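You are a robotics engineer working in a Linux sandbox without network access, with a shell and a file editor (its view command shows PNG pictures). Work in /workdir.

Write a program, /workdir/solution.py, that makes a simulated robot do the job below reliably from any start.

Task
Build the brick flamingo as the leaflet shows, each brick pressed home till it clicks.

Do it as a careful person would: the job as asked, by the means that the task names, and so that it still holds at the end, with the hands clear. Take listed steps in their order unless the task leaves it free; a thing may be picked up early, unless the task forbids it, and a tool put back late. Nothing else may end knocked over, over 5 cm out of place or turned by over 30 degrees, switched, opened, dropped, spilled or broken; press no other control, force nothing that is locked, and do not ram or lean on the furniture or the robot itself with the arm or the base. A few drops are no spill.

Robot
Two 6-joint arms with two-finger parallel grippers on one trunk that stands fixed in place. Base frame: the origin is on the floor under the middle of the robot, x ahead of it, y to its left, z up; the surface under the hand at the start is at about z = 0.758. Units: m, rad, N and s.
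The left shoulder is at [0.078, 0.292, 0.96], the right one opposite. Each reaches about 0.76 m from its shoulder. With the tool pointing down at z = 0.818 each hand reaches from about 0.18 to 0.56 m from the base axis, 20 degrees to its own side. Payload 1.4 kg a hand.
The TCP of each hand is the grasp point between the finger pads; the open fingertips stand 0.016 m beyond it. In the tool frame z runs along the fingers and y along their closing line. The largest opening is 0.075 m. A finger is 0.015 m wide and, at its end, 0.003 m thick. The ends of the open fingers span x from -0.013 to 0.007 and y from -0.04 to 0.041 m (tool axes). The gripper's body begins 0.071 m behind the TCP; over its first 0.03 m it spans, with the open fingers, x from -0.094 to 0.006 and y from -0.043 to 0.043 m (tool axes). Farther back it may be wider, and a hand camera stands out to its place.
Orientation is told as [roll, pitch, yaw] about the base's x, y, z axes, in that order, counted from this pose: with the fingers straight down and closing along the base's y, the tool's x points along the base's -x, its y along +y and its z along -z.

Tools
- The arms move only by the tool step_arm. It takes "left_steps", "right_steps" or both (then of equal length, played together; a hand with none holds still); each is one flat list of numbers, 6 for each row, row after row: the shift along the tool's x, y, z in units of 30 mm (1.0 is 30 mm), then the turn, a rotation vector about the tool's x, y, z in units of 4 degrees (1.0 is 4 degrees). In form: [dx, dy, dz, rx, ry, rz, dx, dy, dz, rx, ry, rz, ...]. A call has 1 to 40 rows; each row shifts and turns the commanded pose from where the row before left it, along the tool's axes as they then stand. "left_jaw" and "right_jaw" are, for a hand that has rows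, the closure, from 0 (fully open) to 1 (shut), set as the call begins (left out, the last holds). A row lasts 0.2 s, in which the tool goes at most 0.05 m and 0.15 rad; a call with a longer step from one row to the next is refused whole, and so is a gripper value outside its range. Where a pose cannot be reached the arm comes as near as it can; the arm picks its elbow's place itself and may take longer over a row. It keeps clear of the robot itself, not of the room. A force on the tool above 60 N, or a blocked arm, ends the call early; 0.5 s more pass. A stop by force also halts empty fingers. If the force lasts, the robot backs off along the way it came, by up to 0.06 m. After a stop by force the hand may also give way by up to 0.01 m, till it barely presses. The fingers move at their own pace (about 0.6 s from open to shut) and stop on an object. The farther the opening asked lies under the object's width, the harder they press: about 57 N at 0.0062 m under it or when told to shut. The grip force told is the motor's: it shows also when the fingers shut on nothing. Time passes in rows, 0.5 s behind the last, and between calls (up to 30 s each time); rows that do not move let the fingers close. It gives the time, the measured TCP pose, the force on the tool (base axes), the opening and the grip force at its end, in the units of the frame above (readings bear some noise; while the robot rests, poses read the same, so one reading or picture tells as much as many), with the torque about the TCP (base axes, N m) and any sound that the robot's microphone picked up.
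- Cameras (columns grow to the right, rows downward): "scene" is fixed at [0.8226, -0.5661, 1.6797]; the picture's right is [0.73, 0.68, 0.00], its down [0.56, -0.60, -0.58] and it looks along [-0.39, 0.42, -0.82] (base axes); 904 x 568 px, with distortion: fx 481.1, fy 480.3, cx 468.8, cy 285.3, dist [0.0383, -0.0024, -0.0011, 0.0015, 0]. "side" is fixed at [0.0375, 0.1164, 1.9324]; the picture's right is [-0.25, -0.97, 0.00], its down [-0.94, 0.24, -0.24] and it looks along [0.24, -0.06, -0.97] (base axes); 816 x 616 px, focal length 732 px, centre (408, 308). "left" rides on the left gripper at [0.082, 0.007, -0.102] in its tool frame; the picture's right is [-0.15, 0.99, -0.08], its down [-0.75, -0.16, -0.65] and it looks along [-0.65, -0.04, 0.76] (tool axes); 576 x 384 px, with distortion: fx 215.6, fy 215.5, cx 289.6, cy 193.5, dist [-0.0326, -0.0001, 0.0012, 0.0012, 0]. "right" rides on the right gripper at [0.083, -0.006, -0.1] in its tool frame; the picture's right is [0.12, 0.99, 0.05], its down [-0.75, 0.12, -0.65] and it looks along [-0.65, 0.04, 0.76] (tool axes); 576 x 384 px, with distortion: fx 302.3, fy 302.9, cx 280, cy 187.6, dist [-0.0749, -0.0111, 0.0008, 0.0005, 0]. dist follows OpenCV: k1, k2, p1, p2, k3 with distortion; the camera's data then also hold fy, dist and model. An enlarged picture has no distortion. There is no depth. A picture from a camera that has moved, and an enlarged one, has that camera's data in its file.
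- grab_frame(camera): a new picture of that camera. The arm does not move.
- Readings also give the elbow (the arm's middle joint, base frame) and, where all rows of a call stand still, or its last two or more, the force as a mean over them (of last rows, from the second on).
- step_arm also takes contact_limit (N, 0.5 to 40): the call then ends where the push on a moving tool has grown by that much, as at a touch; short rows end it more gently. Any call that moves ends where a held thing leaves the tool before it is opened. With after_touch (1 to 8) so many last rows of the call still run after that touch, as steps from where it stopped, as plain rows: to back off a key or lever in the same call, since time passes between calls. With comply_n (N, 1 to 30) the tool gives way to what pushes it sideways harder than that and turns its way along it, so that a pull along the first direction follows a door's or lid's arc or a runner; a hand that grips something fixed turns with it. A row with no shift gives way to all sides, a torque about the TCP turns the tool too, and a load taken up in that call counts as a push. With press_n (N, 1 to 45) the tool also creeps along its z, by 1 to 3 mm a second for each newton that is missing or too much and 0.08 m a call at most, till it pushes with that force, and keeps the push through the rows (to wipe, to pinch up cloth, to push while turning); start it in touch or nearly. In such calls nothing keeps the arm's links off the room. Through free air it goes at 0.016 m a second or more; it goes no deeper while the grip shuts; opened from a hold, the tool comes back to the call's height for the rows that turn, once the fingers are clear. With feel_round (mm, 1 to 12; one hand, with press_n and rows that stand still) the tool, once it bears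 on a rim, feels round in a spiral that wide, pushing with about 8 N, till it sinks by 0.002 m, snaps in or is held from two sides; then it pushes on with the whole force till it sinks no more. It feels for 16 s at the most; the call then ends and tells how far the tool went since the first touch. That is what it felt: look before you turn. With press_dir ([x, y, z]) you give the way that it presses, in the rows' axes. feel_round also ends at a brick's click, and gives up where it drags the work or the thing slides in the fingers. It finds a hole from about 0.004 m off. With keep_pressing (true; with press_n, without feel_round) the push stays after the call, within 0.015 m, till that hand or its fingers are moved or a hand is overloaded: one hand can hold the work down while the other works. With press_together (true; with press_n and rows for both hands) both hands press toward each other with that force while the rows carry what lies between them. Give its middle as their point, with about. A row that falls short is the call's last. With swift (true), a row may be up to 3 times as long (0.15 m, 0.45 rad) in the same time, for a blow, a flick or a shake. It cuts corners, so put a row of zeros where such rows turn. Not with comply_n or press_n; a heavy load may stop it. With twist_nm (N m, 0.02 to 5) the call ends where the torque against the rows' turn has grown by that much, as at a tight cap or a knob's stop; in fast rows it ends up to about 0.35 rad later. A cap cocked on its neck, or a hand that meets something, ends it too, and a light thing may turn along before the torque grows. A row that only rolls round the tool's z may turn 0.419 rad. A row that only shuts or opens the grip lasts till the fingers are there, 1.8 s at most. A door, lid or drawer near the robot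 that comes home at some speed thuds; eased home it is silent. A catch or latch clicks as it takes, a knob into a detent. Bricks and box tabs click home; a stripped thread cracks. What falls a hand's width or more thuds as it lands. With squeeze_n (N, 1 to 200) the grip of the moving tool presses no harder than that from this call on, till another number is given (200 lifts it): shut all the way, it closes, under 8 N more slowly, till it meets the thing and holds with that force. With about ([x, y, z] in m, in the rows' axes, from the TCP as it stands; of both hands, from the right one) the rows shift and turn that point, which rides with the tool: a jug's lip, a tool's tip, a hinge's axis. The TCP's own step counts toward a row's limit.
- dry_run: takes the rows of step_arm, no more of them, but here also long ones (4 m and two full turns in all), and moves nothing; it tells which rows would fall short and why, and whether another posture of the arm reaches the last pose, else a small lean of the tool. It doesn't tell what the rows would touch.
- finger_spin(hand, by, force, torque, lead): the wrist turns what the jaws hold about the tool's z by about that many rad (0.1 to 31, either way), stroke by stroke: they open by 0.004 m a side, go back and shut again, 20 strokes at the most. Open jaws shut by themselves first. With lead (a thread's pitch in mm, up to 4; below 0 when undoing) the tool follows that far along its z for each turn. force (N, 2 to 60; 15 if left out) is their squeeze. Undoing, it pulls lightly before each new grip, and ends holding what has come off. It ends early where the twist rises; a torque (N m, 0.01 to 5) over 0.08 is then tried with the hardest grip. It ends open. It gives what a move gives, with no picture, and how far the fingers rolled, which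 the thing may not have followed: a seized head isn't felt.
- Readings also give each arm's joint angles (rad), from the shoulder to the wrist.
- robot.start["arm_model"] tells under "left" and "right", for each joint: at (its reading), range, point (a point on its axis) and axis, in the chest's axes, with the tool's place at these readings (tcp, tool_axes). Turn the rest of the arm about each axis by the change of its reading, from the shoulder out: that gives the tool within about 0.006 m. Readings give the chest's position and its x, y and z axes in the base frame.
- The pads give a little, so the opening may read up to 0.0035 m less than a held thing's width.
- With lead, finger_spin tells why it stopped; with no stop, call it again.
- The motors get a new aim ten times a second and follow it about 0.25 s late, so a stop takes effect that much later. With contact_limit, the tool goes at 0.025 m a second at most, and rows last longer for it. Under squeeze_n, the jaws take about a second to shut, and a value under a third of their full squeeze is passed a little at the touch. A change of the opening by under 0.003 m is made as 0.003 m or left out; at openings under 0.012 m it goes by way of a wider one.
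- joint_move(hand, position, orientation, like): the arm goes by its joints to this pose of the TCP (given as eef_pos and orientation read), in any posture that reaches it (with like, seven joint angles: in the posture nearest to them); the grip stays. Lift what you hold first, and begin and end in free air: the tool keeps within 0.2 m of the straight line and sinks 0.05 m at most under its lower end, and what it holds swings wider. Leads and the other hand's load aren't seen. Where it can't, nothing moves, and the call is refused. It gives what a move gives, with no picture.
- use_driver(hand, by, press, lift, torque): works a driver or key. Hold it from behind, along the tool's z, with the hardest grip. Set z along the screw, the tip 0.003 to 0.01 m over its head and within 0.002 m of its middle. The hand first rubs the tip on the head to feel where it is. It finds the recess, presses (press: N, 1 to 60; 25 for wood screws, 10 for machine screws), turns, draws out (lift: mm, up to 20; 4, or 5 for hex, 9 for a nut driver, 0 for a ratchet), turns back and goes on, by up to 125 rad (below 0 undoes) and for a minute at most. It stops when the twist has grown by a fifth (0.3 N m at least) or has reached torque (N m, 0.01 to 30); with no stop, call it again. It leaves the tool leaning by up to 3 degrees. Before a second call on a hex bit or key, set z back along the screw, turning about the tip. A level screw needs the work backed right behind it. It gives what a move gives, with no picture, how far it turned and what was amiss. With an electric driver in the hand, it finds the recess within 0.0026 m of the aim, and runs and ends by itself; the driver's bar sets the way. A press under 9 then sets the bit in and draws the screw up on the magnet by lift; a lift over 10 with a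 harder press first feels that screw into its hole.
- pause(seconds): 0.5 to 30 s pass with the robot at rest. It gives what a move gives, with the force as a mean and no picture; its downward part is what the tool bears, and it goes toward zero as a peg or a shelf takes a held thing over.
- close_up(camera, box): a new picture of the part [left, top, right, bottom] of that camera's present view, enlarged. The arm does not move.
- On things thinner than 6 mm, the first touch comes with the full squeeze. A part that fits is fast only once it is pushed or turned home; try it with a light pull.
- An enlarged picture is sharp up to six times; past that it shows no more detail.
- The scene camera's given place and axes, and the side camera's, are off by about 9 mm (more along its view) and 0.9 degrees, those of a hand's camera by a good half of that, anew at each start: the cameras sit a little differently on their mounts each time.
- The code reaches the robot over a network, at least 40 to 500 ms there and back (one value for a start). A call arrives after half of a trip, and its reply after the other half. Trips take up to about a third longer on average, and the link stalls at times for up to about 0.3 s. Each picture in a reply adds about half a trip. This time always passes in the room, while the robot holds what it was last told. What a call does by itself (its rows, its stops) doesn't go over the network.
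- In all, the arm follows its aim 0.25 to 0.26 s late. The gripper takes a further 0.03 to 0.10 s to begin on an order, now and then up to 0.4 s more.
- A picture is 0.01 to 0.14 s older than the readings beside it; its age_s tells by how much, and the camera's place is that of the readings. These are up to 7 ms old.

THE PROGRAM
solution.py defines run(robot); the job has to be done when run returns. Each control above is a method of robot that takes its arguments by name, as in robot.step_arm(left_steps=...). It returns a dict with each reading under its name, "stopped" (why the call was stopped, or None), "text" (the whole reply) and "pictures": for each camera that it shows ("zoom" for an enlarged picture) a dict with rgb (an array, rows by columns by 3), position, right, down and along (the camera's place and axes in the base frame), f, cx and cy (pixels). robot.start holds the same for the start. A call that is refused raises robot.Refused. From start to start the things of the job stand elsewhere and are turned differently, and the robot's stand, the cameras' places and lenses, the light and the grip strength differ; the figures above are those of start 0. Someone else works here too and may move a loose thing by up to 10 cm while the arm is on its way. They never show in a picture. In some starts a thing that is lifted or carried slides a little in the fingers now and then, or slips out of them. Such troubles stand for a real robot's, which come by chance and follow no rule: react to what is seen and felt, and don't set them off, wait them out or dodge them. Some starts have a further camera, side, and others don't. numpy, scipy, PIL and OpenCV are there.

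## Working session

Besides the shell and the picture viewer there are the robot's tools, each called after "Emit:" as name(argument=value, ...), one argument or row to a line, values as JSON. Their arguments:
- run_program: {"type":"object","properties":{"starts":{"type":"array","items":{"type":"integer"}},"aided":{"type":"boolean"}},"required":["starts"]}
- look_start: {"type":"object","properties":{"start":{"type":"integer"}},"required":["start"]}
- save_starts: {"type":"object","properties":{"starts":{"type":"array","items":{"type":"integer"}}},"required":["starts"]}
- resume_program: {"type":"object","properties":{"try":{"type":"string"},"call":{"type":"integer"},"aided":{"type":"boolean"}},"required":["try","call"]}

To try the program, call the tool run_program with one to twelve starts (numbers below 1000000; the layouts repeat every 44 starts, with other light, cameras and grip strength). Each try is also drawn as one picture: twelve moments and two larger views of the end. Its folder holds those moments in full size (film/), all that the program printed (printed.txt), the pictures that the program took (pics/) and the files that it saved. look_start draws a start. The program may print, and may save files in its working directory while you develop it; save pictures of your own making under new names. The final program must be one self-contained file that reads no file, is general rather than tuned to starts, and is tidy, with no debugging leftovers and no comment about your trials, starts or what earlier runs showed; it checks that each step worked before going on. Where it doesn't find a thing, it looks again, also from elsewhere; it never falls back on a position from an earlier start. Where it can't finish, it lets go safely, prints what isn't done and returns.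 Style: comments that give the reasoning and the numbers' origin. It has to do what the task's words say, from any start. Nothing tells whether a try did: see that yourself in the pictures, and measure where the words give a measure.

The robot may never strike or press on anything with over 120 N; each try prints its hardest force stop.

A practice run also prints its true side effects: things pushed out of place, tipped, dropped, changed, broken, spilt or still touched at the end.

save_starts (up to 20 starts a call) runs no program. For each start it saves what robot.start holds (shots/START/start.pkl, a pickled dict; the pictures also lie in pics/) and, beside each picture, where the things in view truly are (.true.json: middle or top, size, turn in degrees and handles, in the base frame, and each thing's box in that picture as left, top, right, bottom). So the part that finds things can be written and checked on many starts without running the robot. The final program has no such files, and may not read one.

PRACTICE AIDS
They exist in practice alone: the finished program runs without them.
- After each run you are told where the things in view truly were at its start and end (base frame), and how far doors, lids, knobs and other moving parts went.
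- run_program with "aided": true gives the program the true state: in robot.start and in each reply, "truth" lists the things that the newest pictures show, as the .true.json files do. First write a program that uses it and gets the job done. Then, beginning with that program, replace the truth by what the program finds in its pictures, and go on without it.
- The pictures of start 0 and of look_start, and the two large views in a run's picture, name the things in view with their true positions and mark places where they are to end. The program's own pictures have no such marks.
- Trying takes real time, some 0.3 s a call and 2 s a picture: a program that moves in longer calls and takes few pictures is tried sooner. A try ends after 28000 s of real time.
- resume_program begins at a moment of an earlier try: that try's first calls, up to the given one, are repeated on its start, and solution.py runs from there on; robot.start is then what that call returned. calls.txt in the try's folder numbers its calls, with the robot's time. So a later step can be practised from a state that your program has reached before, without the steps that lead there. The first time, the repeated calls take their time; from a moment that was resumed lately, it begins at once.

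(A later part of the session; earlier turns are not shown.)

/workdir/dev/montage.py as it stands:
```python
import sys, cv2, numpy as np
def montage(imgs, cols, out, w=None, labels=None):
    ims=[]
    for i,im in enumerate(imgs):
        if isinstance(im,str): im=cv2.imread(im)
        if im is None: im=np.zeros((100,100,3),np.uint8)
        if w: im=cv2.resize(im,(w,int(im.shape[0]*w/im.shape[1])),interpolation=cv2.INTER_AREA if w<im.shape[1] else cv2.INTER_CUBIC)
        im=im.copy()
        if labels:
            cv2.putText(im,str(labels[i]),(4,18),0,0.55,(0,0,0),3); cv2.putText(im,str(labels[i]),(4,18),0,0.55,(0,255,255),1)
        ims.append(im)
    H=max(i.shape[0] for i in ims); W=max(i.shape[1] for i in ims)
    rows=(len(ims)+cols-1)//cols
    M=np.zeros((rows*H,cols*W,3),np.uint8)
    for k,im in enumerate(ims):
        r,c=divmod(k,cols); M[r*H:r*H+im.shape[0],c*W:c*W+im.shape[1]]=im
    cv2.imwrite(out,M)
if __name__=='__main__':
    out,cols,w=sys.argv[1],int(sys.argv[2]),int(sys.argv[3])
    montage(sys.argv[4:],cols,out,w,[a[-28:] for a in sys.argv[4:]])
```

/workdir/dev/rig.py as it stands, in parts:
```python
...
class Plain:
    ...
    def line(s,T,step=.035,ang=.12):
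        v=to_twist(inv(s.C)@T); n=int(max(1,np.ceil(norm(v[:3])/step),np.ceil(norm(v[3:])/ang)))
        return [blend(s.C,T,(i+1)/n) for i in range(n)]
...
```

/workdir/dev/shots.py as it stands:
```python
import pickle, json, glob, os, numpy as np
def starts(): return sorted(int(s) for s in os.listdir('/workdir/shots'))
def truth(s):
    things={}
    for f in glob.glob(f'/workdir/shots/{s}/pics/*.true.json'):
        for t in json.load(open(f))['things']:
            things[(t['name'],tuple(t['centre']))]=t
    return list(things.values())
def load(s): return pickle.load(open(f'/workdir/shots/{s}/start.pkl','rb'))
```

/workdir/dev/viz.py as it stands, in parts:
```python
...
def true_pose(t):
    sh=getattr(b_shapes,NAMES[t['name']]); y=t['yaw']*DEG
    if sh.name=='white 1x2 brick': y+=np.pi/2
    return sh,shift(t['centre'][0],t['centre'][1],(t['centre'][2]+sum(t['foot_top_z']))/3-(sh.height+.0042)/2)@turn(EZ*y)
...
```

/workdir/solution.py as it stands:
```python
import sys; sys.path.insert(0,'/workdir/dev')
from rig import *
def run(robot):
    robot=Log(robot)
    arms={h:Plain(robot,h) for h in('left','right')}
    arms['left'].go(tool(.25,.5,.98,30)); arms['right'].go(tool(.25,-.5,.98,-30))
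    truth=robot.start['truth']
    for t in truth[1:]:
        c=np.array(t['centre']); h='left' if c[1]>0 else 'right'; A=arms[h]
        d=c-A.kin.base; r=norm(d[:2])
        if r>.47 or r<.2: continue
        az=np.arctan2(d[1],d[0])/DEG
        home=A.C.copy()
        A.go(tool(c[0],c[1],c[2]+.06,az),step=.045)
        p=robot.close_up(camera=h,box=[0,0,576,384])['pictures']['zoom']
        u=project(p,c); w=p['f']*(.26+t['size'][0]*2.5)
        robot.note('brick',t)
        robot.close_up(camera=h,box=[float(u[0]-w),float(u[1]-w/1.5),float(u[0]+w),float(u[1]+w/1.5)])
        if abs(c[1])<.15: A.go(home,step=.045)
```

```bash
cd /workdir
cat > /tmp/g.py <<'EOF'
import sys; sys.path.insert(0,'dev')
from viz import *
import shots, json
rows={}
for s in shots.starts():
    d=shots.load(s)
    for c,p in d['pictures'].items():
        for t in json.load(open(f'shots/{s}/pics/000_{c}.true.json'))['things']:
            l,tp,r,b=t['box']; w,h=r-l,b-tp
            if min(w,h)<12: continue
            pat=p['rgb'][tp+h//3:b-h//3+1,l+w//3:r-w//3+1].reshape(-1,3).astype(float)
            if len(pat): rows.setdefault(true_pose(t)[0].colour,[]).append(np.median(pat,0))
            pat=p['rgb'][max(0,tp-h//2):b+h//2+1,max(0,l-w//2):r+w//2+1].reshape(-1,3).astype(float)
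            if 'orange' in t['name']: rows.setdefault('bg',[]).append(np.median(pat,0))
im=np.full((800,900,3),255,np.uint8)
col=dict(blue=(255,0,0),green=(0,200,0),orange=(0,140,255),pink=(255,0,255),white=(200,200,0),red=(0,0,200),black=(0,0,0),bg=(80,120,150))
for k in ['bg']+[k for k in rows if k!='bg']:
    v=np.array(rows[k]); n=v/(v.sum(1,keepdims=True)+20)
    a=n[:,0]-n[:,1]; b=(n[:,0]+n[:,1])/2-n[:,2]
    print(k,len(v),'a',np.percentile(a,[3,50,97]),'b',np.percentile(b,[3,50,97]),'L',np.percentile(v.mean(1),[3,50,97]))
    for x,y in zip(a,b): cv2.circle(im,(int(250+x*900),int(500-y*900)),1,col[k],-1)
for g in np.arange(-.3,.8,.1): cv2.line(im,(int(250+g*900),0),(int(250+g*900),800),(220,220,220) if abs(g)>.01 else (0,0,0),1); cv2.line(im,(0,int(500-g*900)),(900,int(500-g*900)),(220,220,220) if abs(g)>.01 else (0,0,0),1)
cv2.imwrite('view/m1.png',im)
EOF
python3 /tmp/g.py
```

```text
Traceback (most recent call last):
  File "/tmp/g.py", line 9, in <module>
    l,tp,r,b=t['box']; w,h=r-l,b-tp
             ~^^^^^^^
KeyError: 'box'
```

View /workdir/view/m1.png

```text
The path /workdir/view/m1.png does not exist. Please provide a valid path.
```

```bash
cd /workdir && ls -la . src dev runs && cat src/a_geom.py
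```

```text
.:
total 44
drwxr-xr-x  9 agent agent 4096 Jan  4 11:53 .
drwxr-xr-x 22 root  root  4096 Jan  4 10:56 ..
drwxr-xr-x  3 agent agent 4096 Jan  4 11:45 dev
drwxr-xr-x  2 agent agent 4096 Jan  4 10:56 pics
drwxr-xr-x  9 agent agent 4096 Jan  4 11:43 runs
drwxr-xr-x 62 agent agent 4096 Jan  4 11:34 shots
-rw-r--r--  1 agent agent  862 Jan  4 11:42 solution.py
drwxr-xr-x  3 agent agent 4096 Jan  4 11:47 src
drwxr-xr-x  3 agent agent 4096 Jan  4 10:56 start0
drwxr-xr-x  2 agent agent 4096 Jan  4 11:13 view

dev:
total 28
drwxr-xr-x 3 agent agent 4096 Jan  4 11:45 .
drwxr-xr-x 9 agent agent 4096 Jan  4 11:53 ..
drwxr-xr-x 2 agent agent 4096 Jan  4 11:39 __pycache__
-rw-r--r-- 1 agent agent  981 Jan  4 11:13 montage.py
-rw-r--r-- 1 agent agent 2239 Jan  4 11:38 rig.py
-rw-r--r-- 1 agent agent  418 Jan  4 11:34 shots.py
-rw-r--r-- 1 agent agent 1478 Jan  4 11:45 viz.py

runs:
total 36
drwxr-xr-x 9 agent agent 4096 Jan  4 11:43 .
drwxr-xr-x 9 agent agent 4096 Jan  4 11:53 ..
drwxr-xr-x 4 agent agent 4096 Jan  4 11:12 002_start0
drwxr-xr-x 4 agent agent 4096 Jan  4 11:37 005_start0
drwxr-xr-x 4 agent agent 4096 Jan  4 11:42 006_start0
drwxr-xr-x 4 agent agent 4096 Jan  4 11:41 006_start11
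drwxr-xr-x 4 agent agent 4096 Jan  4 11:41 006_start9
drwxr-xr-x 4 agent agent 4096 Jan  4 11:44 007_start25
drwxr-xr-x 4 agent agent 4096 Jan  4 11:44 007_start9

src:
total 40
drwxr-xr-x 3 agent agent 4096 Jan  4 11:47 .
drwxr-xr-x 9 agent agent 4096 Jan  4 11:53 ..
drwxr-xr-x 2 agent agent 4096 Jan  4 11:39 __pycache__
-rw-r--r-- 1 agent agent 4977 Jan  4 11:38 a_geom.py
-rw-r--r-- 1 agent agent 7100 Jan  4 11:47 b_shapes.py
-rw-r--r-- 1 agent agent 9331 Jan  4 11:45 c_fit.py
import cv2
import numpy as np
from scipy import ndimage, optimize
from scipy.spatial import ConvexHull
from scipy.spatial.transform import Rotation

MM = 0.001
DEG = np.pi / 180
EX, EY, EZ = np.eye(3)


# ----------------------------------------------------------------------------
# Rigid frames (4 x 4 matrices)
# ----------------------------------------------------------------------------

def frame(rotation=None, position=(0, 0, 0)):
    T = np.eye(4)
    if rotation is not None:
        T[:3, :3] = rotation
    T[:3, 3] = position
    return T


def shift(x=0.0, y=0.0, z=0.0):
    return frame(position=(x, y, z))


def turn(rotvec):
    return frame(cv2.Rodrigues(np.asarray(rotvec, float))[0])


def rotvec_of(T):
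    return Rotation.from_matrix(T[:3, :3]).as_rotvec()


def inv(T):
    return frame(T[:3, :3].T, -T[:3, :3].T @ T[:3, 3])


def apply(T, points):
    return np.asarray(points) @ T[:3, :3].T + T[:3, 3]


def unit(v):
    return v / (np.linalg.norm(v, axis=-1, keepdims=True) + 1e-12)


def norm(v):
    return float(np.linalg.norm(v))


def from_twist(v):
    """Frame from six numbers: a shift and a rotation vector."""
    return frame(turn(v[3:])[:3, :3], v[:3])


def to_twist(T):
    return np.r_[T[:3, 3], rotvec_of(T)]


def yaw_of(T):
    return np.arctan2(T[1, 0], T[0, 0])


def wrap(angle, period=2 * np.pi):
    return (angle + period / 2) % period - period / 2


def blend(A, B, share):
    """The frame that lies this share of the straight way from A to B."""
    return A @ from_twist(share * to_twist(inv(A) @ B))


# ----------------------------------------------------------------------------
# Arm kinematics
# ----------------------------------------------------------------------------

FINGERS_DOWN = frame(np.diag([-1.0, 1.0, -1.0]))   # the pose that reads [0, 0, 0]


class Kinematics:
    """One arm: swing, shoulder, elbow, wrist pitch, wrist side, roll.

    Angles count from the posture with the upper arm upright, the forearm ahead
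    and the fingers down. The lengths are those of robot.start["arm_model"].
    """

    AXES = np.array([EZ, EY, EY, EY, EX, EZ])

    def __init__(self, model, chest):
        used = [0, 1, 3, 4, 5, 6]                    # the third joint is fixed
        zero = np.array([0, 0, 1, 1, 1, 0]) * np.pi / 2
        T, points, limits = frame(position=chest), [], []
        for j, reading, own_axis in zip(used, zero, self.AXES):
            axis, point = np.array(model["axis"][j]), np.array(model["point"][j])
            points.append(apply(T, point))
            sign = np.sign(T[:3, :3] @ axis @ own_axis)
            limits.append(np.sort(sign * (np.array(model["range"][j]) - reading)))
            T = T @ shift(*point) @ turn(axis * (reading - model["at"][j])) @ shift(*-point)
        self.points, self.limits = np.array(points), np.array(limits)
        self.home = shift(*apply(T, model["tcp"])) @ FINGERS_DOWN
        swing, shoulder, elbow, wrist, side, _ = self.points
        self.base = np.r_[swing[:2], shoulder[2]]
        self.shoulder_out = shoulder[0] - swing[0]
        self.upper, self.fore = norm(elbow - shoulder), norm(wrist - elbow)
        self.fore_angle = np.arctan2(*(wrist - elbow)[[0, 2]])
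        self.wrist_drop = wrist[2] - side[2]
        self.wrist_in_tool = apply(inv(self.home), np.r_[wrist[:2], side[2]])

    def links(self, q):
        """How each link has moved from the zero posture."""
        T, out = np.eye(4), []
        for angle, axis, point in zip(q, self.AXES, self.points):
            step = turn(axis * angle)
            step[:3, 3] = point - step[:3, :3] @ point
            T = T @ step
            out.append(T)
        return out

    def forward(self, q):
        return self.links(q)[-1] @ self.home

    def inverse(self, T):
        """Joint angles for one tool frame or a stack of them; NaN out of reach."""
        R = T[..., :3, :3]
        w = T[..., :3, 3] + R @ self.wrist_in_tool - self.base
        swing = np.arctan2(w[..., 1], w[..., 0])
        c, s = np.cos(swing)[..., None], np.sin(swing)[..., None]
        M = R * [-1, 1, -1]
        ahead, left = c * M[..., 0, :] + s * M[..., 1, :], c * M[..., 1, :] - s * M[..., 0, :]
        pitch = np.arctan2(ahead[..., 2], M[..., 2, 2])
        side = -np.arcsin(np.clip(left[..., 2], -1, 1))
        roll = np.arctan2(left[..., 0], left[..., 1])
        r = np.hypot(w[..., 0], w[..., 1]) - self.shoulder_out + self.wrist_drop * np.sin(pitch)
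        z = w[..., 2] + self.wrist_drop * np.cos(pitch)
        cosine = (r * r + z * z - self.upper ** 2 - self.fore ** 2) / (2 * self.upper * self.fore)
        bend = np.arccos(np.where(np.abs(cosine) <= 1, cosine, np.nan))
        shoulder = np.arctan2(r, z) - np.arctan2(self.fore * np.sin(bend),
                                                 self.upper + self.fore * np.cos(bend))
        elbow = bend - self.fore_angle
        return np.stack([swing, shoulder, elbow, pitch - shoulder - elbow, side, roll], -1)
```

```bash
cd /workdir && cat src/b_shapes.py src/c_fit.py
```

```text
from a_geom import *


# ----------------------------------------------------------------------------
# Brick shapes
# ----------------------------------------------------------------------------

# Twice the usual toy-brick grid; stud and lip sizes are measured in close-ups.
PITCH = 16 * MM
BRICK_HEIGHT = 19.2 * MM
PLATE_HEIGHT = 6.4 * MM
PLAY = 0.25 * MM                # a brick's side stands this far inside its grid cell
STUD_HEIGHT = 4.3 * MM
STUD_RADIUS = 4.65 * MM
HOLE_RADIUS = 2.9 * MM
SLOPE_LIP = 6.6 * MM           # upright rim at the foot of a slope
EDGE_STEP = 1.3 * MM           # spacing of the points that stand for an edge


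class Convex:
    """A convex solid, kept as the planes of its faces."""

    def __init__(self, corners):
        self.corners = np.asarray(corners, float)
        self.planes = np.unique(ConvexHull(self.corners).equations.round(7), axis=0)

    def hides(self, points, eye):
        """Which of the lines of sight from eye to the points pass through it."""
        height = points @ self.planes[:, :3].T + self.planes[:, 3] + 0.02 * MM
        rate = (eye - points) @ self.planes[:, :3].T
        t = -height / np.where(np.abs(rate) < 1e-12, 1e-12, rate)
        enter = np.where(rate < 0, t, 0).max(1)
        leave = np.where(rate >= 0, t, 1).min(1)
        return enter < leave


class Cylinders:
    """Upright cylinders of one size."""

    def __init__(self, centres, radius, bottom, top):
        self.centres = np.asarray(centres, float).reshape(-1, 2)
        self.radius, self.bottom, self.top = radius, bottom, top

    def hides(self, points, eye):
        ray = eye - points
        rise = np.where(np.abs(ray[:, 2]) < 1e-9, 1e-9, ray[:, 2])
        ends = (np.array([[self.bottom + 0.02 * MM], [self.top - 0.02 * MM]]) - points[:, 2]) / rise
        enter, leave = np.maximum(ends.min(0), 0), np.minimum(ends.max(0), 1)
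        hidden = np.zeros(len(points), bool)
        k = np.flatnonzero(enter < leave)
        dx, dy = (self.centres[:, i] - points[k, i, None] for i in (0, 1))
        rx, ry = ray[k, :1], ray[k, 1:2]
        t = np.clip((dx * rx + dy * ry) / (rx * rx + ry * ry + 1e-12), enter[k, None], leave[k, None])
        hidden[k] = (np.hypot(dx - t * rx, dy - t * ry) < self.radius - 0.05 * MM).any(1)
        return hidden

    def rims(self, height, radius=None):
        """Points and tangents of a level circle on each cylinder."""
        radius = radius or self.radius
        count = 4 * int(round(2 * np.pi * radius / EDGE_STEP / 4))
        angle = (np.arange(count) + 0.5) * 2 * np.pi / count
        outward = np.c_[np.cos(angle), np.sin(angle), np.zeros(count)]
        middles = np.c_[self.centres, np.full(len(self.centres), height)]
        points = (middles[:, None] + radius * outward).reshape(-1, 3)
        return points, np.tile(np.cross(EZ, outward), (len(middles), 1))

    def flanks(self, eye):
        """Points and tangents of the upright outlines as seen from eye."""
        toward = eye[:2] - self.centres
        ratio = np.minimum(self.radius / (np.linalg.norm(toward, axis=1, keepdims=True) + 1e-9), 1)
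        toward = unit(toward)
        across = toward[:, ::-1] * [-1, 1] * np.sqrt(1 - ratio ** 2)
        feet = np.vstack([self.centres + self.radius * (toward * ratio + s * across) for s in (1, -1)])
        heights = np.arange(self.bottom + EDGE_STEP, self.top - EDGE_STEP / 2, EDGE_STEP)
        points = np.c_[np.repeat(feet, len(heights), 0), np.tile(heights, len(feet))]
        return points, np.tile(EZ, (len(points), 1))


def straight_edge(a, b):
    count = max(1, int(round(norm(b - a) / EDGE_STEP)) - 1)
    share = (np.arange(count)[:, None] + 1) / (count + 1)
    return a + share * (b - a), np.tile(unit(b - a), (count, 1))


class Shape:
    """A kind of brick. Its frame lies in the middle of its underside, z up
    through the studs and x along the flamingo; a slope falls toward +x."""

    def __init__(self, name, colour, nx, ny, height=BRICK_HEIGHT, form="box"):
        self.name, self.colour, self.height, self.form = name, colour, height, form
        self.half = a, b = np.array([nx, ny]) * PITCH / 2 - PLAY
        self.symmetry = 1 if form == "slope" else 4 if nx == ny else 2
        columns = range(1 if form == "slope" else nx)
        centres = [((i - (nx - 1) / 2) * PITCH, (j - (ny - 1) / 2) * PITCH)
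                   for i in columns for j in range(ny)]
        self.studs = Cylinders(centres, STUD_RADIUS, height, height + STUD_HEIGHT)
        if form == "round":
            self.body = Cylinders([0, 0], a, 0, height)
            edges = [self.body.rims(0), self.body.rims(height)]
            self.corners = np.vstack([points[::3] for points, _ in edges])
        else:
            profile = [(-a, 0), (a, 0), (a, height), (-a, height)]
            if form == "slope":
                profile[2:3] = [(a, SLOPE_LIP), (0, height)]
            near, far = (np.array([(x, y, z) for x, z in profile]) for y in (-b, b))
            edges = [straight_edge(p, q) for p, q in zip(near, far)]
            edges += [straight_edge(side[i - 1], side[i]) for side in (near, far)
                      for i in range(len(profile))]
            self.corners = np.vstack([near, far])
            self.body = Convex(self.corners)
        self.body_points = sum(len(points) for points, _ in edges)
        edges += [self.studs.rims(self.studs.top, HOLE_RADIUS), self.studs.rims(self.studs.top),
                  self.studs.rims(height)]
        self.points, self.tangents = (np.vstack(part) for part in zip(*edges))
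        self.middle = np.array([0, 0, height / 2])
        self.reach = float(np.linalg.norm(self.corners[:, :2], axis=1).max())

    def hides(self, points, eye):
        return self.body.hides(points, eye) | self.studs.hides(points, eye)

    def edges(self, eye):
        """Points and tangents of the edges that can be seen from eye, and
        which of them belong to studs."""
        points, tangents = self.points, self.tangents
        on_stud = np.arange(len(points)) >= self.body_points
        if self.form == "round":
            flank, upright = self.body.flanks(eye)
            points, tangents = np.vstack([points, flank]), np.vstack([tangents, upright])
            on_stud = np.r_[on_stud, np.zeros(len(flank), bool)]
        seen = ~self.hides(points, eye)
        return points[seen], tangents[seen], on_stud[seen]


BASE = Shape("base plate", "blue", 10, 6, PLATE_HEIGHT)
GREEN_PLATE = Shape("green 2x2 plate", "green", 2, 2, PLATE_HEIGHT)
ORANGE_ROUND = Shape("orange round brick", "orange", 2, 2, form="round")
PINK_6 = Shape("pink 2x6 brick", "pink", 6, 2)
PINK_4 = Shape("pink 2x4 brick", "pink", 4, 2)
PINK_3 = Shape("pink 2x3 brick", "pink", 3, 2)
PINK_ROUND = Shape("pink round brick", "pink", 2, 2, form="round")
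PINK_PLATE = Shape("pink 2x2 plate", "pink", 2, 2, PLATE_HEIGHT)
WHITE_SLOPE = Shape("white slope", "white", 2, 2, form="slope")
RED_SLOPE = Shape("red slope", "red", 2, 2, form="slope")
BLACK_SLOPE = Shape("black slope", "black", 2, 2, form="slope")
WHITE_1 = Shape("white 1x2 brick", "white", 1, 2)
from b_shapes import *


# ----------------------------------------------------------------------------
# Pictures, and fitting shapes to their edges
# ----------------------------------------------------------------------------

class Picture:
    """An undistorted picture. Camera frame: x right, y down, z along the view."""

    def __init__(self, data):
        self.rgb = np.asarray(data["rgb"], np.float32)
        self.size = np.array(self.rgb.shape[1::-1])
        self.f = data["f"]
        self.centre = np.array([data["cx"], data["cy"]]) - 0.5     # to pixel middles
        axes = np.array([data["right"], data["down"], data["along"]], float).T
        self.told = frame(Rotation.from_matrix(axes).as_matrix(), data["position"])
        self.cache = {}

    def project(self, points):
        return points[..., :2] / np.maximum(points[..., 2:], 1e-3) * self.f + self.centre

    def rays(self, pixels):
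        xy = (np.asarray(pixels, float) - self.centre) / self.f
        return np.concatenate([xy, np.ones_like(xy[..., :1])], -1)

    def inside(self, pixels, margin=2):
        return ((pixels >= margin) & (pixels <= self.size - 1 - margin)).all(-1)

    def smooth(self, sigma):
        if sigma not in self.cache:
            self.cache[sigma] = cv2.GaussianBlur(self.rgb, (0, 0), sigma)
        return self.cache[sigma]

    def faint(self, brightness):
        """The colour change per pixel at which an edge begins to count."""
        return 1.2 + 0.012 * brightness

    def directions(self, spread):
        """Edge direction at each pixel as (cos, sin) of twice its angle, so that
        light-to-dark equals dark-to-light; near zero where there is no edge."""
        key = ("directions", spread)
        if key not in self.cache:
            image = self.smooth(0.8)
            gx, gy = (cv2.Scharr(image, -1, *d, scale=1 / 32) for d in ((1, 0), (0, 1)))
            xx, yy, xy = (gx * gx).sum(2), (gy * gy).sum(2), (gx * gy).sum(2)
            power = xx + yy
            scale = 0.6 * power + 0.4 * cv2.GaussianBlur(power, (0, 0), 1.5)
            scale += (1.5 * self.faint(image.mean(2))) ** 2
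            field = np.dstack([(xx - yy) / scale, 2 * xy / scale])
            self.cache[key] = cv2.GaussianBlur(field, (0, 0), spread) if spread else field
        return self.cache[key]


def sample(image, pixels):
    """Image values at an (n, m, 2) array of pixel positions."""
    return cv2.remap(image, np.asarray(pixels, np.float32), None, cv2.INTER_LINEAR,
                     borderMode=cv2.BORDER_REPLICATE)


class Outline:
    """The visible edges of a rigid group of bricks.

    parts: (shape, frame in the group) pairs; pose: the group in the camera
    frame; screens: (solid, frame in the camera) pairs that may stand in front.
    """

    def __init__(self, picture, parts, pose, screens=(), most=2500):
        self.picture = picture
        eye, found = inv(pose)[:3, 3], []
        for index, (shape, T) in enumerate(parts):
            points, tangents, on_stud = shape.edges(apply(inv(T), eye))
            found.append((apply(T, points), tangents @ T[:3, :3].T, on_stud,
                          np.full(len(points), index)))
        points, tangents, on_stud, part = (np.concatenate(column) for column in zip(*found))
        keep = np.flatnonzero(picture.inside(picture.project(apply(pose, points))))
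        others = [(solid, inv(pose) @ T) for solid, T in screens]
        for solid, T in others + (list(parts) if len(parts) > 1 else []):
            keep = keep[~solid.hides(apply(inv(T), points[keep]), apply(inv(T), eye))]
        self.share = len(keep) / max(len(points), 1)
        if len(keep) > most:
            keep = keep[np.linspace(0, len(keep) - 1, most).astype(int)]
        self.points, self.tangents = points[keep], tangents[keep]
        self.on_stud, self.part = on_stud[keep], part[keep]

    def __len__(self):
        return len(self.points)

    def draw(self, pose):
        """Pixels, edge normals, and weights that discount foreshortened edges."""
        X, t = apply(pose, self.points), self.tangents @ pose[:3, :3].T
        along = t[:, :2] - X[:, :2] / X[:, 2:] * t[:, 2:]
        weight = np.minimum(np.linalg.norm(along, axis=1), 1)
        return self.picture.project(X), unit(along)[:, ::-1] * [1, -1], weight

    def agreement(self, pose, offsets=((0, 0),), spread=0):
        """How well each point's edge direction matches the picture's, from -1
        to 1, for each pixel offset; and the points' weights."""
        pixels, normals, weight = self.draw(pose)
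        field = sample(self.picture.directions(spread), pixels[:, None] + np.asarray(offsets))
        nx, ny = normals[:, :1], normals[:, 1:]
        return field[..., 0] * (nx * nx - ny * ny) + field[..., 1] * 2 * nx * ny, weight

    def score(self, pose, chosen=slice(None)):
        """Mean agreement: about 0 by chance, above 0.4 for a good fit."""
        if len(self.points[chosen]) < 10:
            return 0.0
        match, weight = self.agreement(pose)
        return float(weight[chosen] @ match[chosen, 0] / weight[chosen].sum())

    def slide(self, pose, radius, step=2.0):
        """The best (score, pose) among shifts across the view within radius (m)."""
        if len(self) < 10:
            return 0.0, pose
        middle = apply(pose, self.points.mean(0))
        reach = max(radius * self.picture.f / middle[2], step)
        grid = np.arange(-int(reach / step), int(reach / step) + 1) * step
        offsets = np.stack(np.meshgrid(grid, grid), -1).reshape(-1, 2)
        offsets = offsets[np.hypot(*offsets.T) <= reach + step / 2]
        match, weight = self.agreement(pose, offsets, step / 2)
        scores = weight @ match / weight.sum()
        best = int(scores.argmax())
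        return float(scores[best]), shift(*offsets[best] * middle[2] / self.picture.f) @ pose

    def nearby_edges(self, pixels, normals, reach):
        """Offsets along each normal at which the picture has an edge, with
        their strengths between 0 and 1."""
        steps = np.arange(-reach - 2, reach + 3, dtype=float)
        line = pixels[:, None] + steps[:, None] * normals[:, None]
        side = normals[:, None, ::-1] * [1.2, -1.2]
        image = self.picture.smooth(0.7)
        left, middle, right = (sample(image, line + k * side) for k in (-1, 0, 1))
        profile = (left + middle + right) / 3
        slope = np.linalg.norm(profile[:, 2:] - profile[:, :-2], axis=2) / 2
        before, here, after = slope[:, :-2], slope[:, 1:-1], slope[:, 2:]
        crosswise = np.linalg.norm(right - left, axis=2)[:, 2:-2] / 2.4
        faint = self.picture.faint(profile[:, 2:-2].mean(2))
        strength = here ** 2 / (here ** 2 + 3 * crosswise ** 2 + (1.5 * faint) ** 2)
        strength *= ((here > before) & (here >= after)) * strength
        strength *= np.sqrt(here / (here.max(1, keepdims=True) + 1e-6))
        fraction = (before - after) / (2 * np.minimum(before - 2 * here + after, -1e-6))
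        return steps[2:-2] + np.clip(fraction, -0.5, 0.5), strength


def belief(*spreads):
    """Information matrix for standard deviations of a frame's six freedoms."""
    return np.diag(1 / np.square(np.hstack([np.broadcast_to(s, 3) for s in spreads])))


class Fit:
    """Refines the pose of a group of bricks until its edges lie on the picture's.

    prior is a (pose, information) pair in the group's own axes. Each round
    looks for edges near the drawn ones and narrows how far they may be off.
    """

    def __init__(self, picture, parts, pose, screens=(), prior=None, blur=3.0):
        expected, trust = prior or (pose, belief(20 * MM, 10 * DEG))
        self.pose, self.information = pose, np.zeros((6, 6))
        self.outline = Outline(picture, parts, pose, screens)
        for count, width in enumerate(np.geomspace(blur, 0.7, 5)):
            if count == 3:
                self.outline = Outline(picture, parts, self.pose, screens)
            if len(self.outline) < 20:
                break
            self.improve(width, expected, trust)
        self.score = self.outline.score(self.pose)

    def improve(self, width, expected, trust):
        outline = self.outline
        pixels, normals, weight = outline.draw(self.pose)
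        offsets, strength = outline.nearby_edges(pixels, normals, int(2 * width + 2))
        X = apply(self.pose, outline.points)
        push = np.c_[normals, -(normals * X[:, :2]).sum(1) / X[:, 2]] * outline.picture.f / X[:, 2:]
        push = push @ self.pose[:3, :3]
        J = np.c_[push, np.cross(outline.points, push)]
        # Neighbouring points share their errors (bevels, shadows), so each
        # counts as if it were uncertain by a pixel plus 0.3 mm.
        weight = weight / (1 + width ** 2 / 2 + (0.3 * MM * outline.picture.f / X[:, 2]) ** 2)
        to_prior, step = to_twist(inv(self.pose) @ expected), np.zeros(6)
        for _ in range(6):
            chance = strength * np.exp(-0.5 * ((offsets - (J @ step)[:, None]) / width) ** 2)
            chance /= chance.sum(1, keepdims=True) + 0.15
            self.information = J.T @ (J * (weight * chance.sum(1))[:, None])
            pull = J.T @ (weight * (chance * offsets).sum(1))
            step = np.linalg.solve(self.information + trust, pull + trust @ to_prior)
        self.pose = self.pose @ from_twist(step)
```

```bash
cd /workdir && cat dev/rig.py dev/viz.py dev/shots.py dev/montage.py solution.py; cat /tmp/b.py /tmp/c.py /tmp/g.py
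```

```text
"""dev helpers: logging proxy and a plain arm driver"""
import sys, pickle, time, numpy as np
sys.path.insert(0,'/workdir/src')
from a_geom import *
np.set_printoptions(precision=2,suppress=True,linewidth=170)
class Log:
    def __init__(s,robot):
        s.robot=robot; s.start=robot.start; s.Refused=robot.Refused; s.f=open('log.pkl','wb'); s.n=0
        pickle.dump(('start',{},robot.start),s.f)
    def note(s,tag,data): pickle.dump(('note',tag,data),s.f); s.f.flush()
    def __getattr__(s,name):
        def call(**k):
            r=getattr(s.robot,name)(**k); s.n+=1
            pickle.dump((name,k,r),s.f); s.f.flush(); return r
        return call
def read_log(d):
    out=[]
    with open(f'/workdir/runs/{d}/log.pkl','rb') as f:
        while True:
            try: out.append(pickle.load(f))
            except EOFError: return out
def pose(r,h): return frame(Rotation.from_euler('xyz',r[h+'_orientation']).as_matrix(),r[h+'_eef_pos'])@FINGERS_DOWN
class Plain:
    def __init__(s,robot,h):
        s.robot=robot; s.h=h
        st=robot.start
        am=st.get('arm_model') or pickle.load(open('/workdir/shots/0/start.pkl','rb'))['arm_model']
        s.kin=Kinematics(am[h],[0,0,.96]); s.C=pose(st,h); s.M=s.C.copy(); s.r=st
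    def send(s,path,jaw=None,**k):
        rows=[]; p=s.C
        for T in path:
            v=to_twist(inv(p)@T); p=T; rows+=list(v[:3]/.03)+list(v[3:]/(4*DEG))
        k[s.h+'_steps']=[float(x) for x in rows]
        if jaw is not None: k[s.h+'_jaw']=jaw
        s.r=s.robot.step_arm(**k); s.C=p.copy(); s.M=pose(s.r,s.h); return s.r
    def line(s,T,step=.035,ang=.12):
        v=to_twist(inv(s.C)@T); n=int(max(1,np.ceil(norm(v[:3])/step),np.ceil(norm(v[3:])/ang)))
        return [blend(s.C,T,(i+1)/n) for i in range(n)]
    def go(s,T,step=.035,**k): return s.send(s.line(T,step),**k)
    def err(s,T=None):
        T=s.C if T is None else T
        return np.r_[(s.M[:3,3]-T[:3,3])/MM, rotvec_of(s.M@inv(T))/DEG]
def tool(x,y,z,yaw=0,pitch=0,roll=0): return shift(x,y,z)@turn(EZ*yaw*DEG)@turn(EY*pitch*DEG)@turn(EX*roll*DEG)@FINGERS_DOWN
def project(p,X):
    d=np.asarray(X)-p['position']; z=d@p['along']
    return np.stack([p['cx']+p['f']*(d@p['right'])/z,p['cy']+p['f']*(d@p['down'])/z],-1)
from rig import *
from c_fit import *
from montage import montage
NAMES={'light blue base plate':'BASE','light green two-by-two building plate':'GREEN_PLATE','orange round brick':'ORANGE_ROUND','pink two-by-six brick':'PINK_6','pink two-by-four brick':'PINK_4','pink two-by-three brick':'PINK_3','pink round brick':'PINK_ROUND','pink two-by-two building plate':'PINK_PLATE','white two-by-two sloped brick':'WHITE_SLOPE','red two-by-two sloped brick':'RED_SLOPE','black two-by-two sloped brick':'BLACK_SLOPE','white one-by-two brick':'WHITE_1'}
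import b_shapes
def true_pose(t):
    sh=getattr(b_shapes,NAMES[t['name']]); y=t['yaw']*DEG
    if sh.name=='white 1x2 brick': y+=np.pi/2
    return sh,shift(t['centre'][0],t['centre'][1],(t['centre'][2]+sum(t['foot_top_z']))/3-(sh.height+.0042)/2)@turn(EZ*y)
def overlay(pic,items,k=2,crop=None):
    im=cv2.resize(pic.rgb[...,::-1].astype(np.uint8),None,fx=k,fy=k,interpolation=cv2.INTER_CUBIC)
    cols=[(0,255,0),(0,255,255),(255,255,0),(0,0,255)]
    allp=[]
    for i,(o,p) in enumerate(items):
        px=o.draw(p)[0] if len(o) else np.zeros((0,2)); allp.append(px)
        for u in (px+.5)*k-.5: cv2.circle(im,(int(u[0]*16),int(u[1]*16)),10,cols[i%4],-1,cv2.LINE_AA,4)
    if crop and len(allp[0]):
        c=(allp[0].min(0)+allp[0].max(0))/2*k; w=np.ptp(allp[0],axis=0).max()*k*1.25
        im=cv2.resize(cv2.getRectSubPix(im,(int(w),int(w)),(float(c[0]),float(c[1]))),(crop,crop),interpolation=cv2.INTER_AREA)
    return im
import pickle, json, glob, os, numpy as np
def starts(): return sorted(int(s) for s in os.listdir('/workdir/shots'))
def truth(s):
    things={}
    for f in glob.glob(f'/workdir/shots/{s}/pics/*.true.json'):
        for t in json.load(open(f))['things']:
            things[(t['name'],tuple(t['centre']))]=t
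    return list(things.values())
def load(s): return pickle.load(open(f'/workdir/shots/{s}/start.pkl','rb'))
import sys, cv2, numpy as np
def montage(imgs, cols, out, w=None, labels=None):
    ims=[]
    for i,im in enumerate(imgs):
        if isinstance(im,str): im=cv2.imread(im)
        if im is None: im=np.zeros((100,100,3),np.uint8)
        if w: im=cv2.resize(im,(w,int(im.shape[0]*w/im.shape[1])),interpolation=cv2.INTER_AREA if w<im.shape[1] else cv2.INTER_CUBIC)
        im=im.copy()
        if labels:
            cv2.putText(im,str(labels[i]),(4,18),0,0.55,(0,0,0),3); cv2.putText(im,str(labels[i]),(4,18),0,0.55,(0,255,255),1)
        ims.append(im)
    H=max(i.shape[0] for i in ims); W=max(i.shape[1] for i in ims)
    rows=(len(ims)+cols-1)//cols
    M=np.zeros((rows*H,cols*W,3),np.uint8)
    for k,im in enumerate(ims):
        r,c=divmod(k,cols); M[r*H:r*H+im.shape[0],c*W:c*W+im.shape[1]]=im
    cv2.imwrite(out,M)
if __name__=='__main__':
    out,cols,w=sys.argv[1],int(sys.argv[2]),int(sys.argv[3])
    montage(sys.argv[4:],cols,out,w,[a[-28:] for a in sys.argv[4:]])
import sys; sys.path.insert(0,'/workdir/dev')
from rig import *
def run(robot):
    robot=Log(robot)
    arms={h:Plain(robot,h) for h in('left','right')}
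    arms['left'].go(tool(.25,.5,.98,30)); arms['right'].go(tool(.25,-.5,.98,-30))
    truth=robot.start['truth']
    for t in truth[1:]:
        c=np.array(t['centre']); h='left' if c[1]>0 else 'right'; A=arms[h]
        d=c-A.kin.base; r=norm(d[:2])
        if r>.47 or r<.2: continue
        az=np.arctan2(d[1],d[0])/DEG
        home=A.C.copy()
        A.go(tool(c[0],c[1],c[2]+.06,az),step=.045)
        p=robot.close_up(camera=h,box=[0,0,576,384])['pictures']['zoom']
        u=project(p,c); w=p['f']*(.26+t['size'][0]*2.5)
        robot.note('brick',t)
        robot.close_up(camera=h,box=[float(u[0]-w),float(u[1]-w/1.5),float(u[0]+w),float(u[1]+w/1.5)])
        if abs(c[1])<.15: A.go(home,step=.045)
import sys; sys.path.insert(0,'dev')
from viz import *
out={}
for d in ['006_start0','006_start9','006_start11']:
    L=read_log(d); sh,T=true_pose(L[0][2]['truth'][0]); corr={'left':np.eye(4),'right':np.eye(4)}
    for i,(n,k,r) in enumerate(L[:-11]):
        if n=='step_arm': last=r
        if n=='close_up':
            h=k['camera']; pic=Picture(r['pictures']['zoom']); best=None; t0=time.time()
            for y in (0,-2,2,-4,4,6,-6):
              for dz in (0,-.008,.008):
                if best and best.score>.6: break
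                P=corr[h]@inv(pic.told)@shift(0,0,dz)@T@turn(EZ*y*DEG)
                o=Outline(pic,[(sh,np.eye(4))],P,most=900); s,P=o.slide(P,.022,2.)
                f=Fit(pic,[(sh,np.eye(4))],P,blur=4); f=Fit(pic,[(sh,np.eye(4))],f.pose,blur=2)
                if best is None or f.score>best.score: best=f
            for rep in range(2):
                c=[best.pose@shift(a*.016,b*.016) for a in range(-2,3) for b in range(-2,3)]
                P=max(c,key=lambda P:Outline(pic,[(sh,np.eye(4))],P).score(P))
                best=Fit(pic,[(sh,np.eye(4))],P,blur=2)
            corr[h]=best.pose@inv(inv(pic.told)@T)
            out.setdefault((d,h),[]).append((pose(last,h),pic.told,best.pose,best.score,T))
    for h in corr: print(d,h,np.round([o[3] for o in out[d,h]],2).tolist())
pickle.dump(out,open('/tmp/plate.pkl','wb'))
import sys; sys.path.insert(0,'dev')
from viz import *
out=pickle.load(open('/tmp/plate.pkl','rb'))
am=pickle.load(open('/workdir/shots/0/start.pkl','rb'))['arm_model']
def torque(kin,q):
    Ls=kin.links(q); P=[apply(Ls[i],kin.points[i]) for i in range(6)]
    tcp=kin.forward(q)
    ms=[(1.0,(P[1]+P[2])/2,1),(1.0,(P[2]+P[3])/2,2),(.8,(P[3]+P[4])/2,3),(.9,apply(tcp,[-.044,0,-.1]),5)]
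    return np.array([sum(np.cross(c-P[j],[0,0,-9.81*m])@(Ls[j][:3,:3]@kin.AXES[j]) for m,c,l in ms if l>=j) for j in range(6)])
for (d,h),obs in out.items():
    kin=Kinematics(am[h],[0,0,.96])
    Q=np.array([kin.inverse(o[0]) for o in obs]); TQ=np.array([torque(kin,q) for q in Q])
    mount=inv(obs[0][0])@obs[0][1]
    print('==',d,h,'mount spread',np.std([to_twist(inv(mount)@inv(o[0])@o[1]) for o in obs],0)*1000)
    def res(x,mode,raw=False):
        r=[]
        for q,tq,o in zip(Q,TQ,obs):
            q=kin.inverse(o[1]@inv(mount))
            qq=q+x[:6]+(x[15:21]*tq if mode>0 else 0)
            W=kin.forward(qq)@mount@from_twist(x[6:12])@o[2]
            e=to_twist(inv(o[4]@shift(x[12],x[13],x[21])@turn(EZ*x[14]))@W); r.append(np.r_[e[:3]/MM,e[3:]/DEG*3])
        if raw: return np.array(r)
        w=np.r_[0,np.ones(13),np.full(20,.3)][:,None]
        return np.r_[(np.array(r)*w).ravel(),x[:6]/.04,x[6:9]/.004,x[9:12]/.008,x[12:14]/.0005,x[14]/.005,x[15:21]/.01,x[21]/.0005]
    for mode in(0,1):
        s=optimize.least_squares(res,np.zeros(22),args=(mode,),x_scale=.01,loss="cauchy",f_scale=3); x=s.x; r=res(x,mode,True)
        print(mode,'rms',r[1:15].std(0)/[1,1,1,3,3,3],'dq',x[:6]/DEG,'mount',x[6:9]/MM,x[9:12]/DEG,'flex',x[15:21]*1000)
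    if d=='006_start9' and h=='right': print(r/[1,1,1,3,3,3])
import sys; sys.path.insert(0,'dev')
from viz import *
import shots, json
rows={}
for s in shots.starts():
    d=shots.load(s)
    for c,p in d['pictures'].items():
        for t in json.load(open(f'shots/{s}/pics/000_{c}.true.json'))['things']:
            l,tp,r,b=t['box']; w,h=r-l,b-tp
            if min(w,h)<12: continue
            pat=p['rgb'][tp+h//3:b-h//3+1,l+w//3:r-w//3+1].reshape(-1,3).astype(float)
            if len(pat): rows.setdefault(true_pose(t)[0].colour,[]).append(np.median(pat,0))
            pat=p['rgb'][max(0,tp-h//2):b+h//2+1,max(0,l-w//2):r+w//2+1].reshape(-1,3).astype(float)
            if 'orange' in t['name']: rows.setdefault('bg',[]).append(np.median(pat,0))
im=np.full((800,900,3),255,np.uint8)
col=dict(blue=(255,0,0),green=(0,200,0),orange=(0,140,255),pink=(255,0,255),white=(200,200,0),red=(0,0,200),black=(0,0,0),bg=(80,120,150))
for k in ['bg']+[k for k in rows if k!='bg']:
    v=np.array(rows[k]); n=v/(v.sum(1,keepdims=True)+20)
    a=n[:,0]-n[:,1]; b=(n[:,0]+n[:,1])/2-n[:,2]
    print(k,len(v),'a',np.percentile(a,[3,50,97]),'b',np.percentile(b,[3,50,97]),'L',np.percentile(v.mean(1),[3,50,97]))
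    for x,y in zip(a,b): cv2.circle(im,(int(250+x*900),int(500-y*900)),1,col[k],-1)
for g in np.arange(-.3,.8,.1): cv2.line(im,(int(250+g*900),0),(int(250+g*900),800),(220,220,220) if abs(g)>.01 else (0,0,0),1); cv2.line(im,(0,int(500-g*900)),(900,int(500-g*900)),(220,220,220) if abs(g)>.01 else (0,0,0),1)
cv2.imwrite('view/m1.png',im)
```

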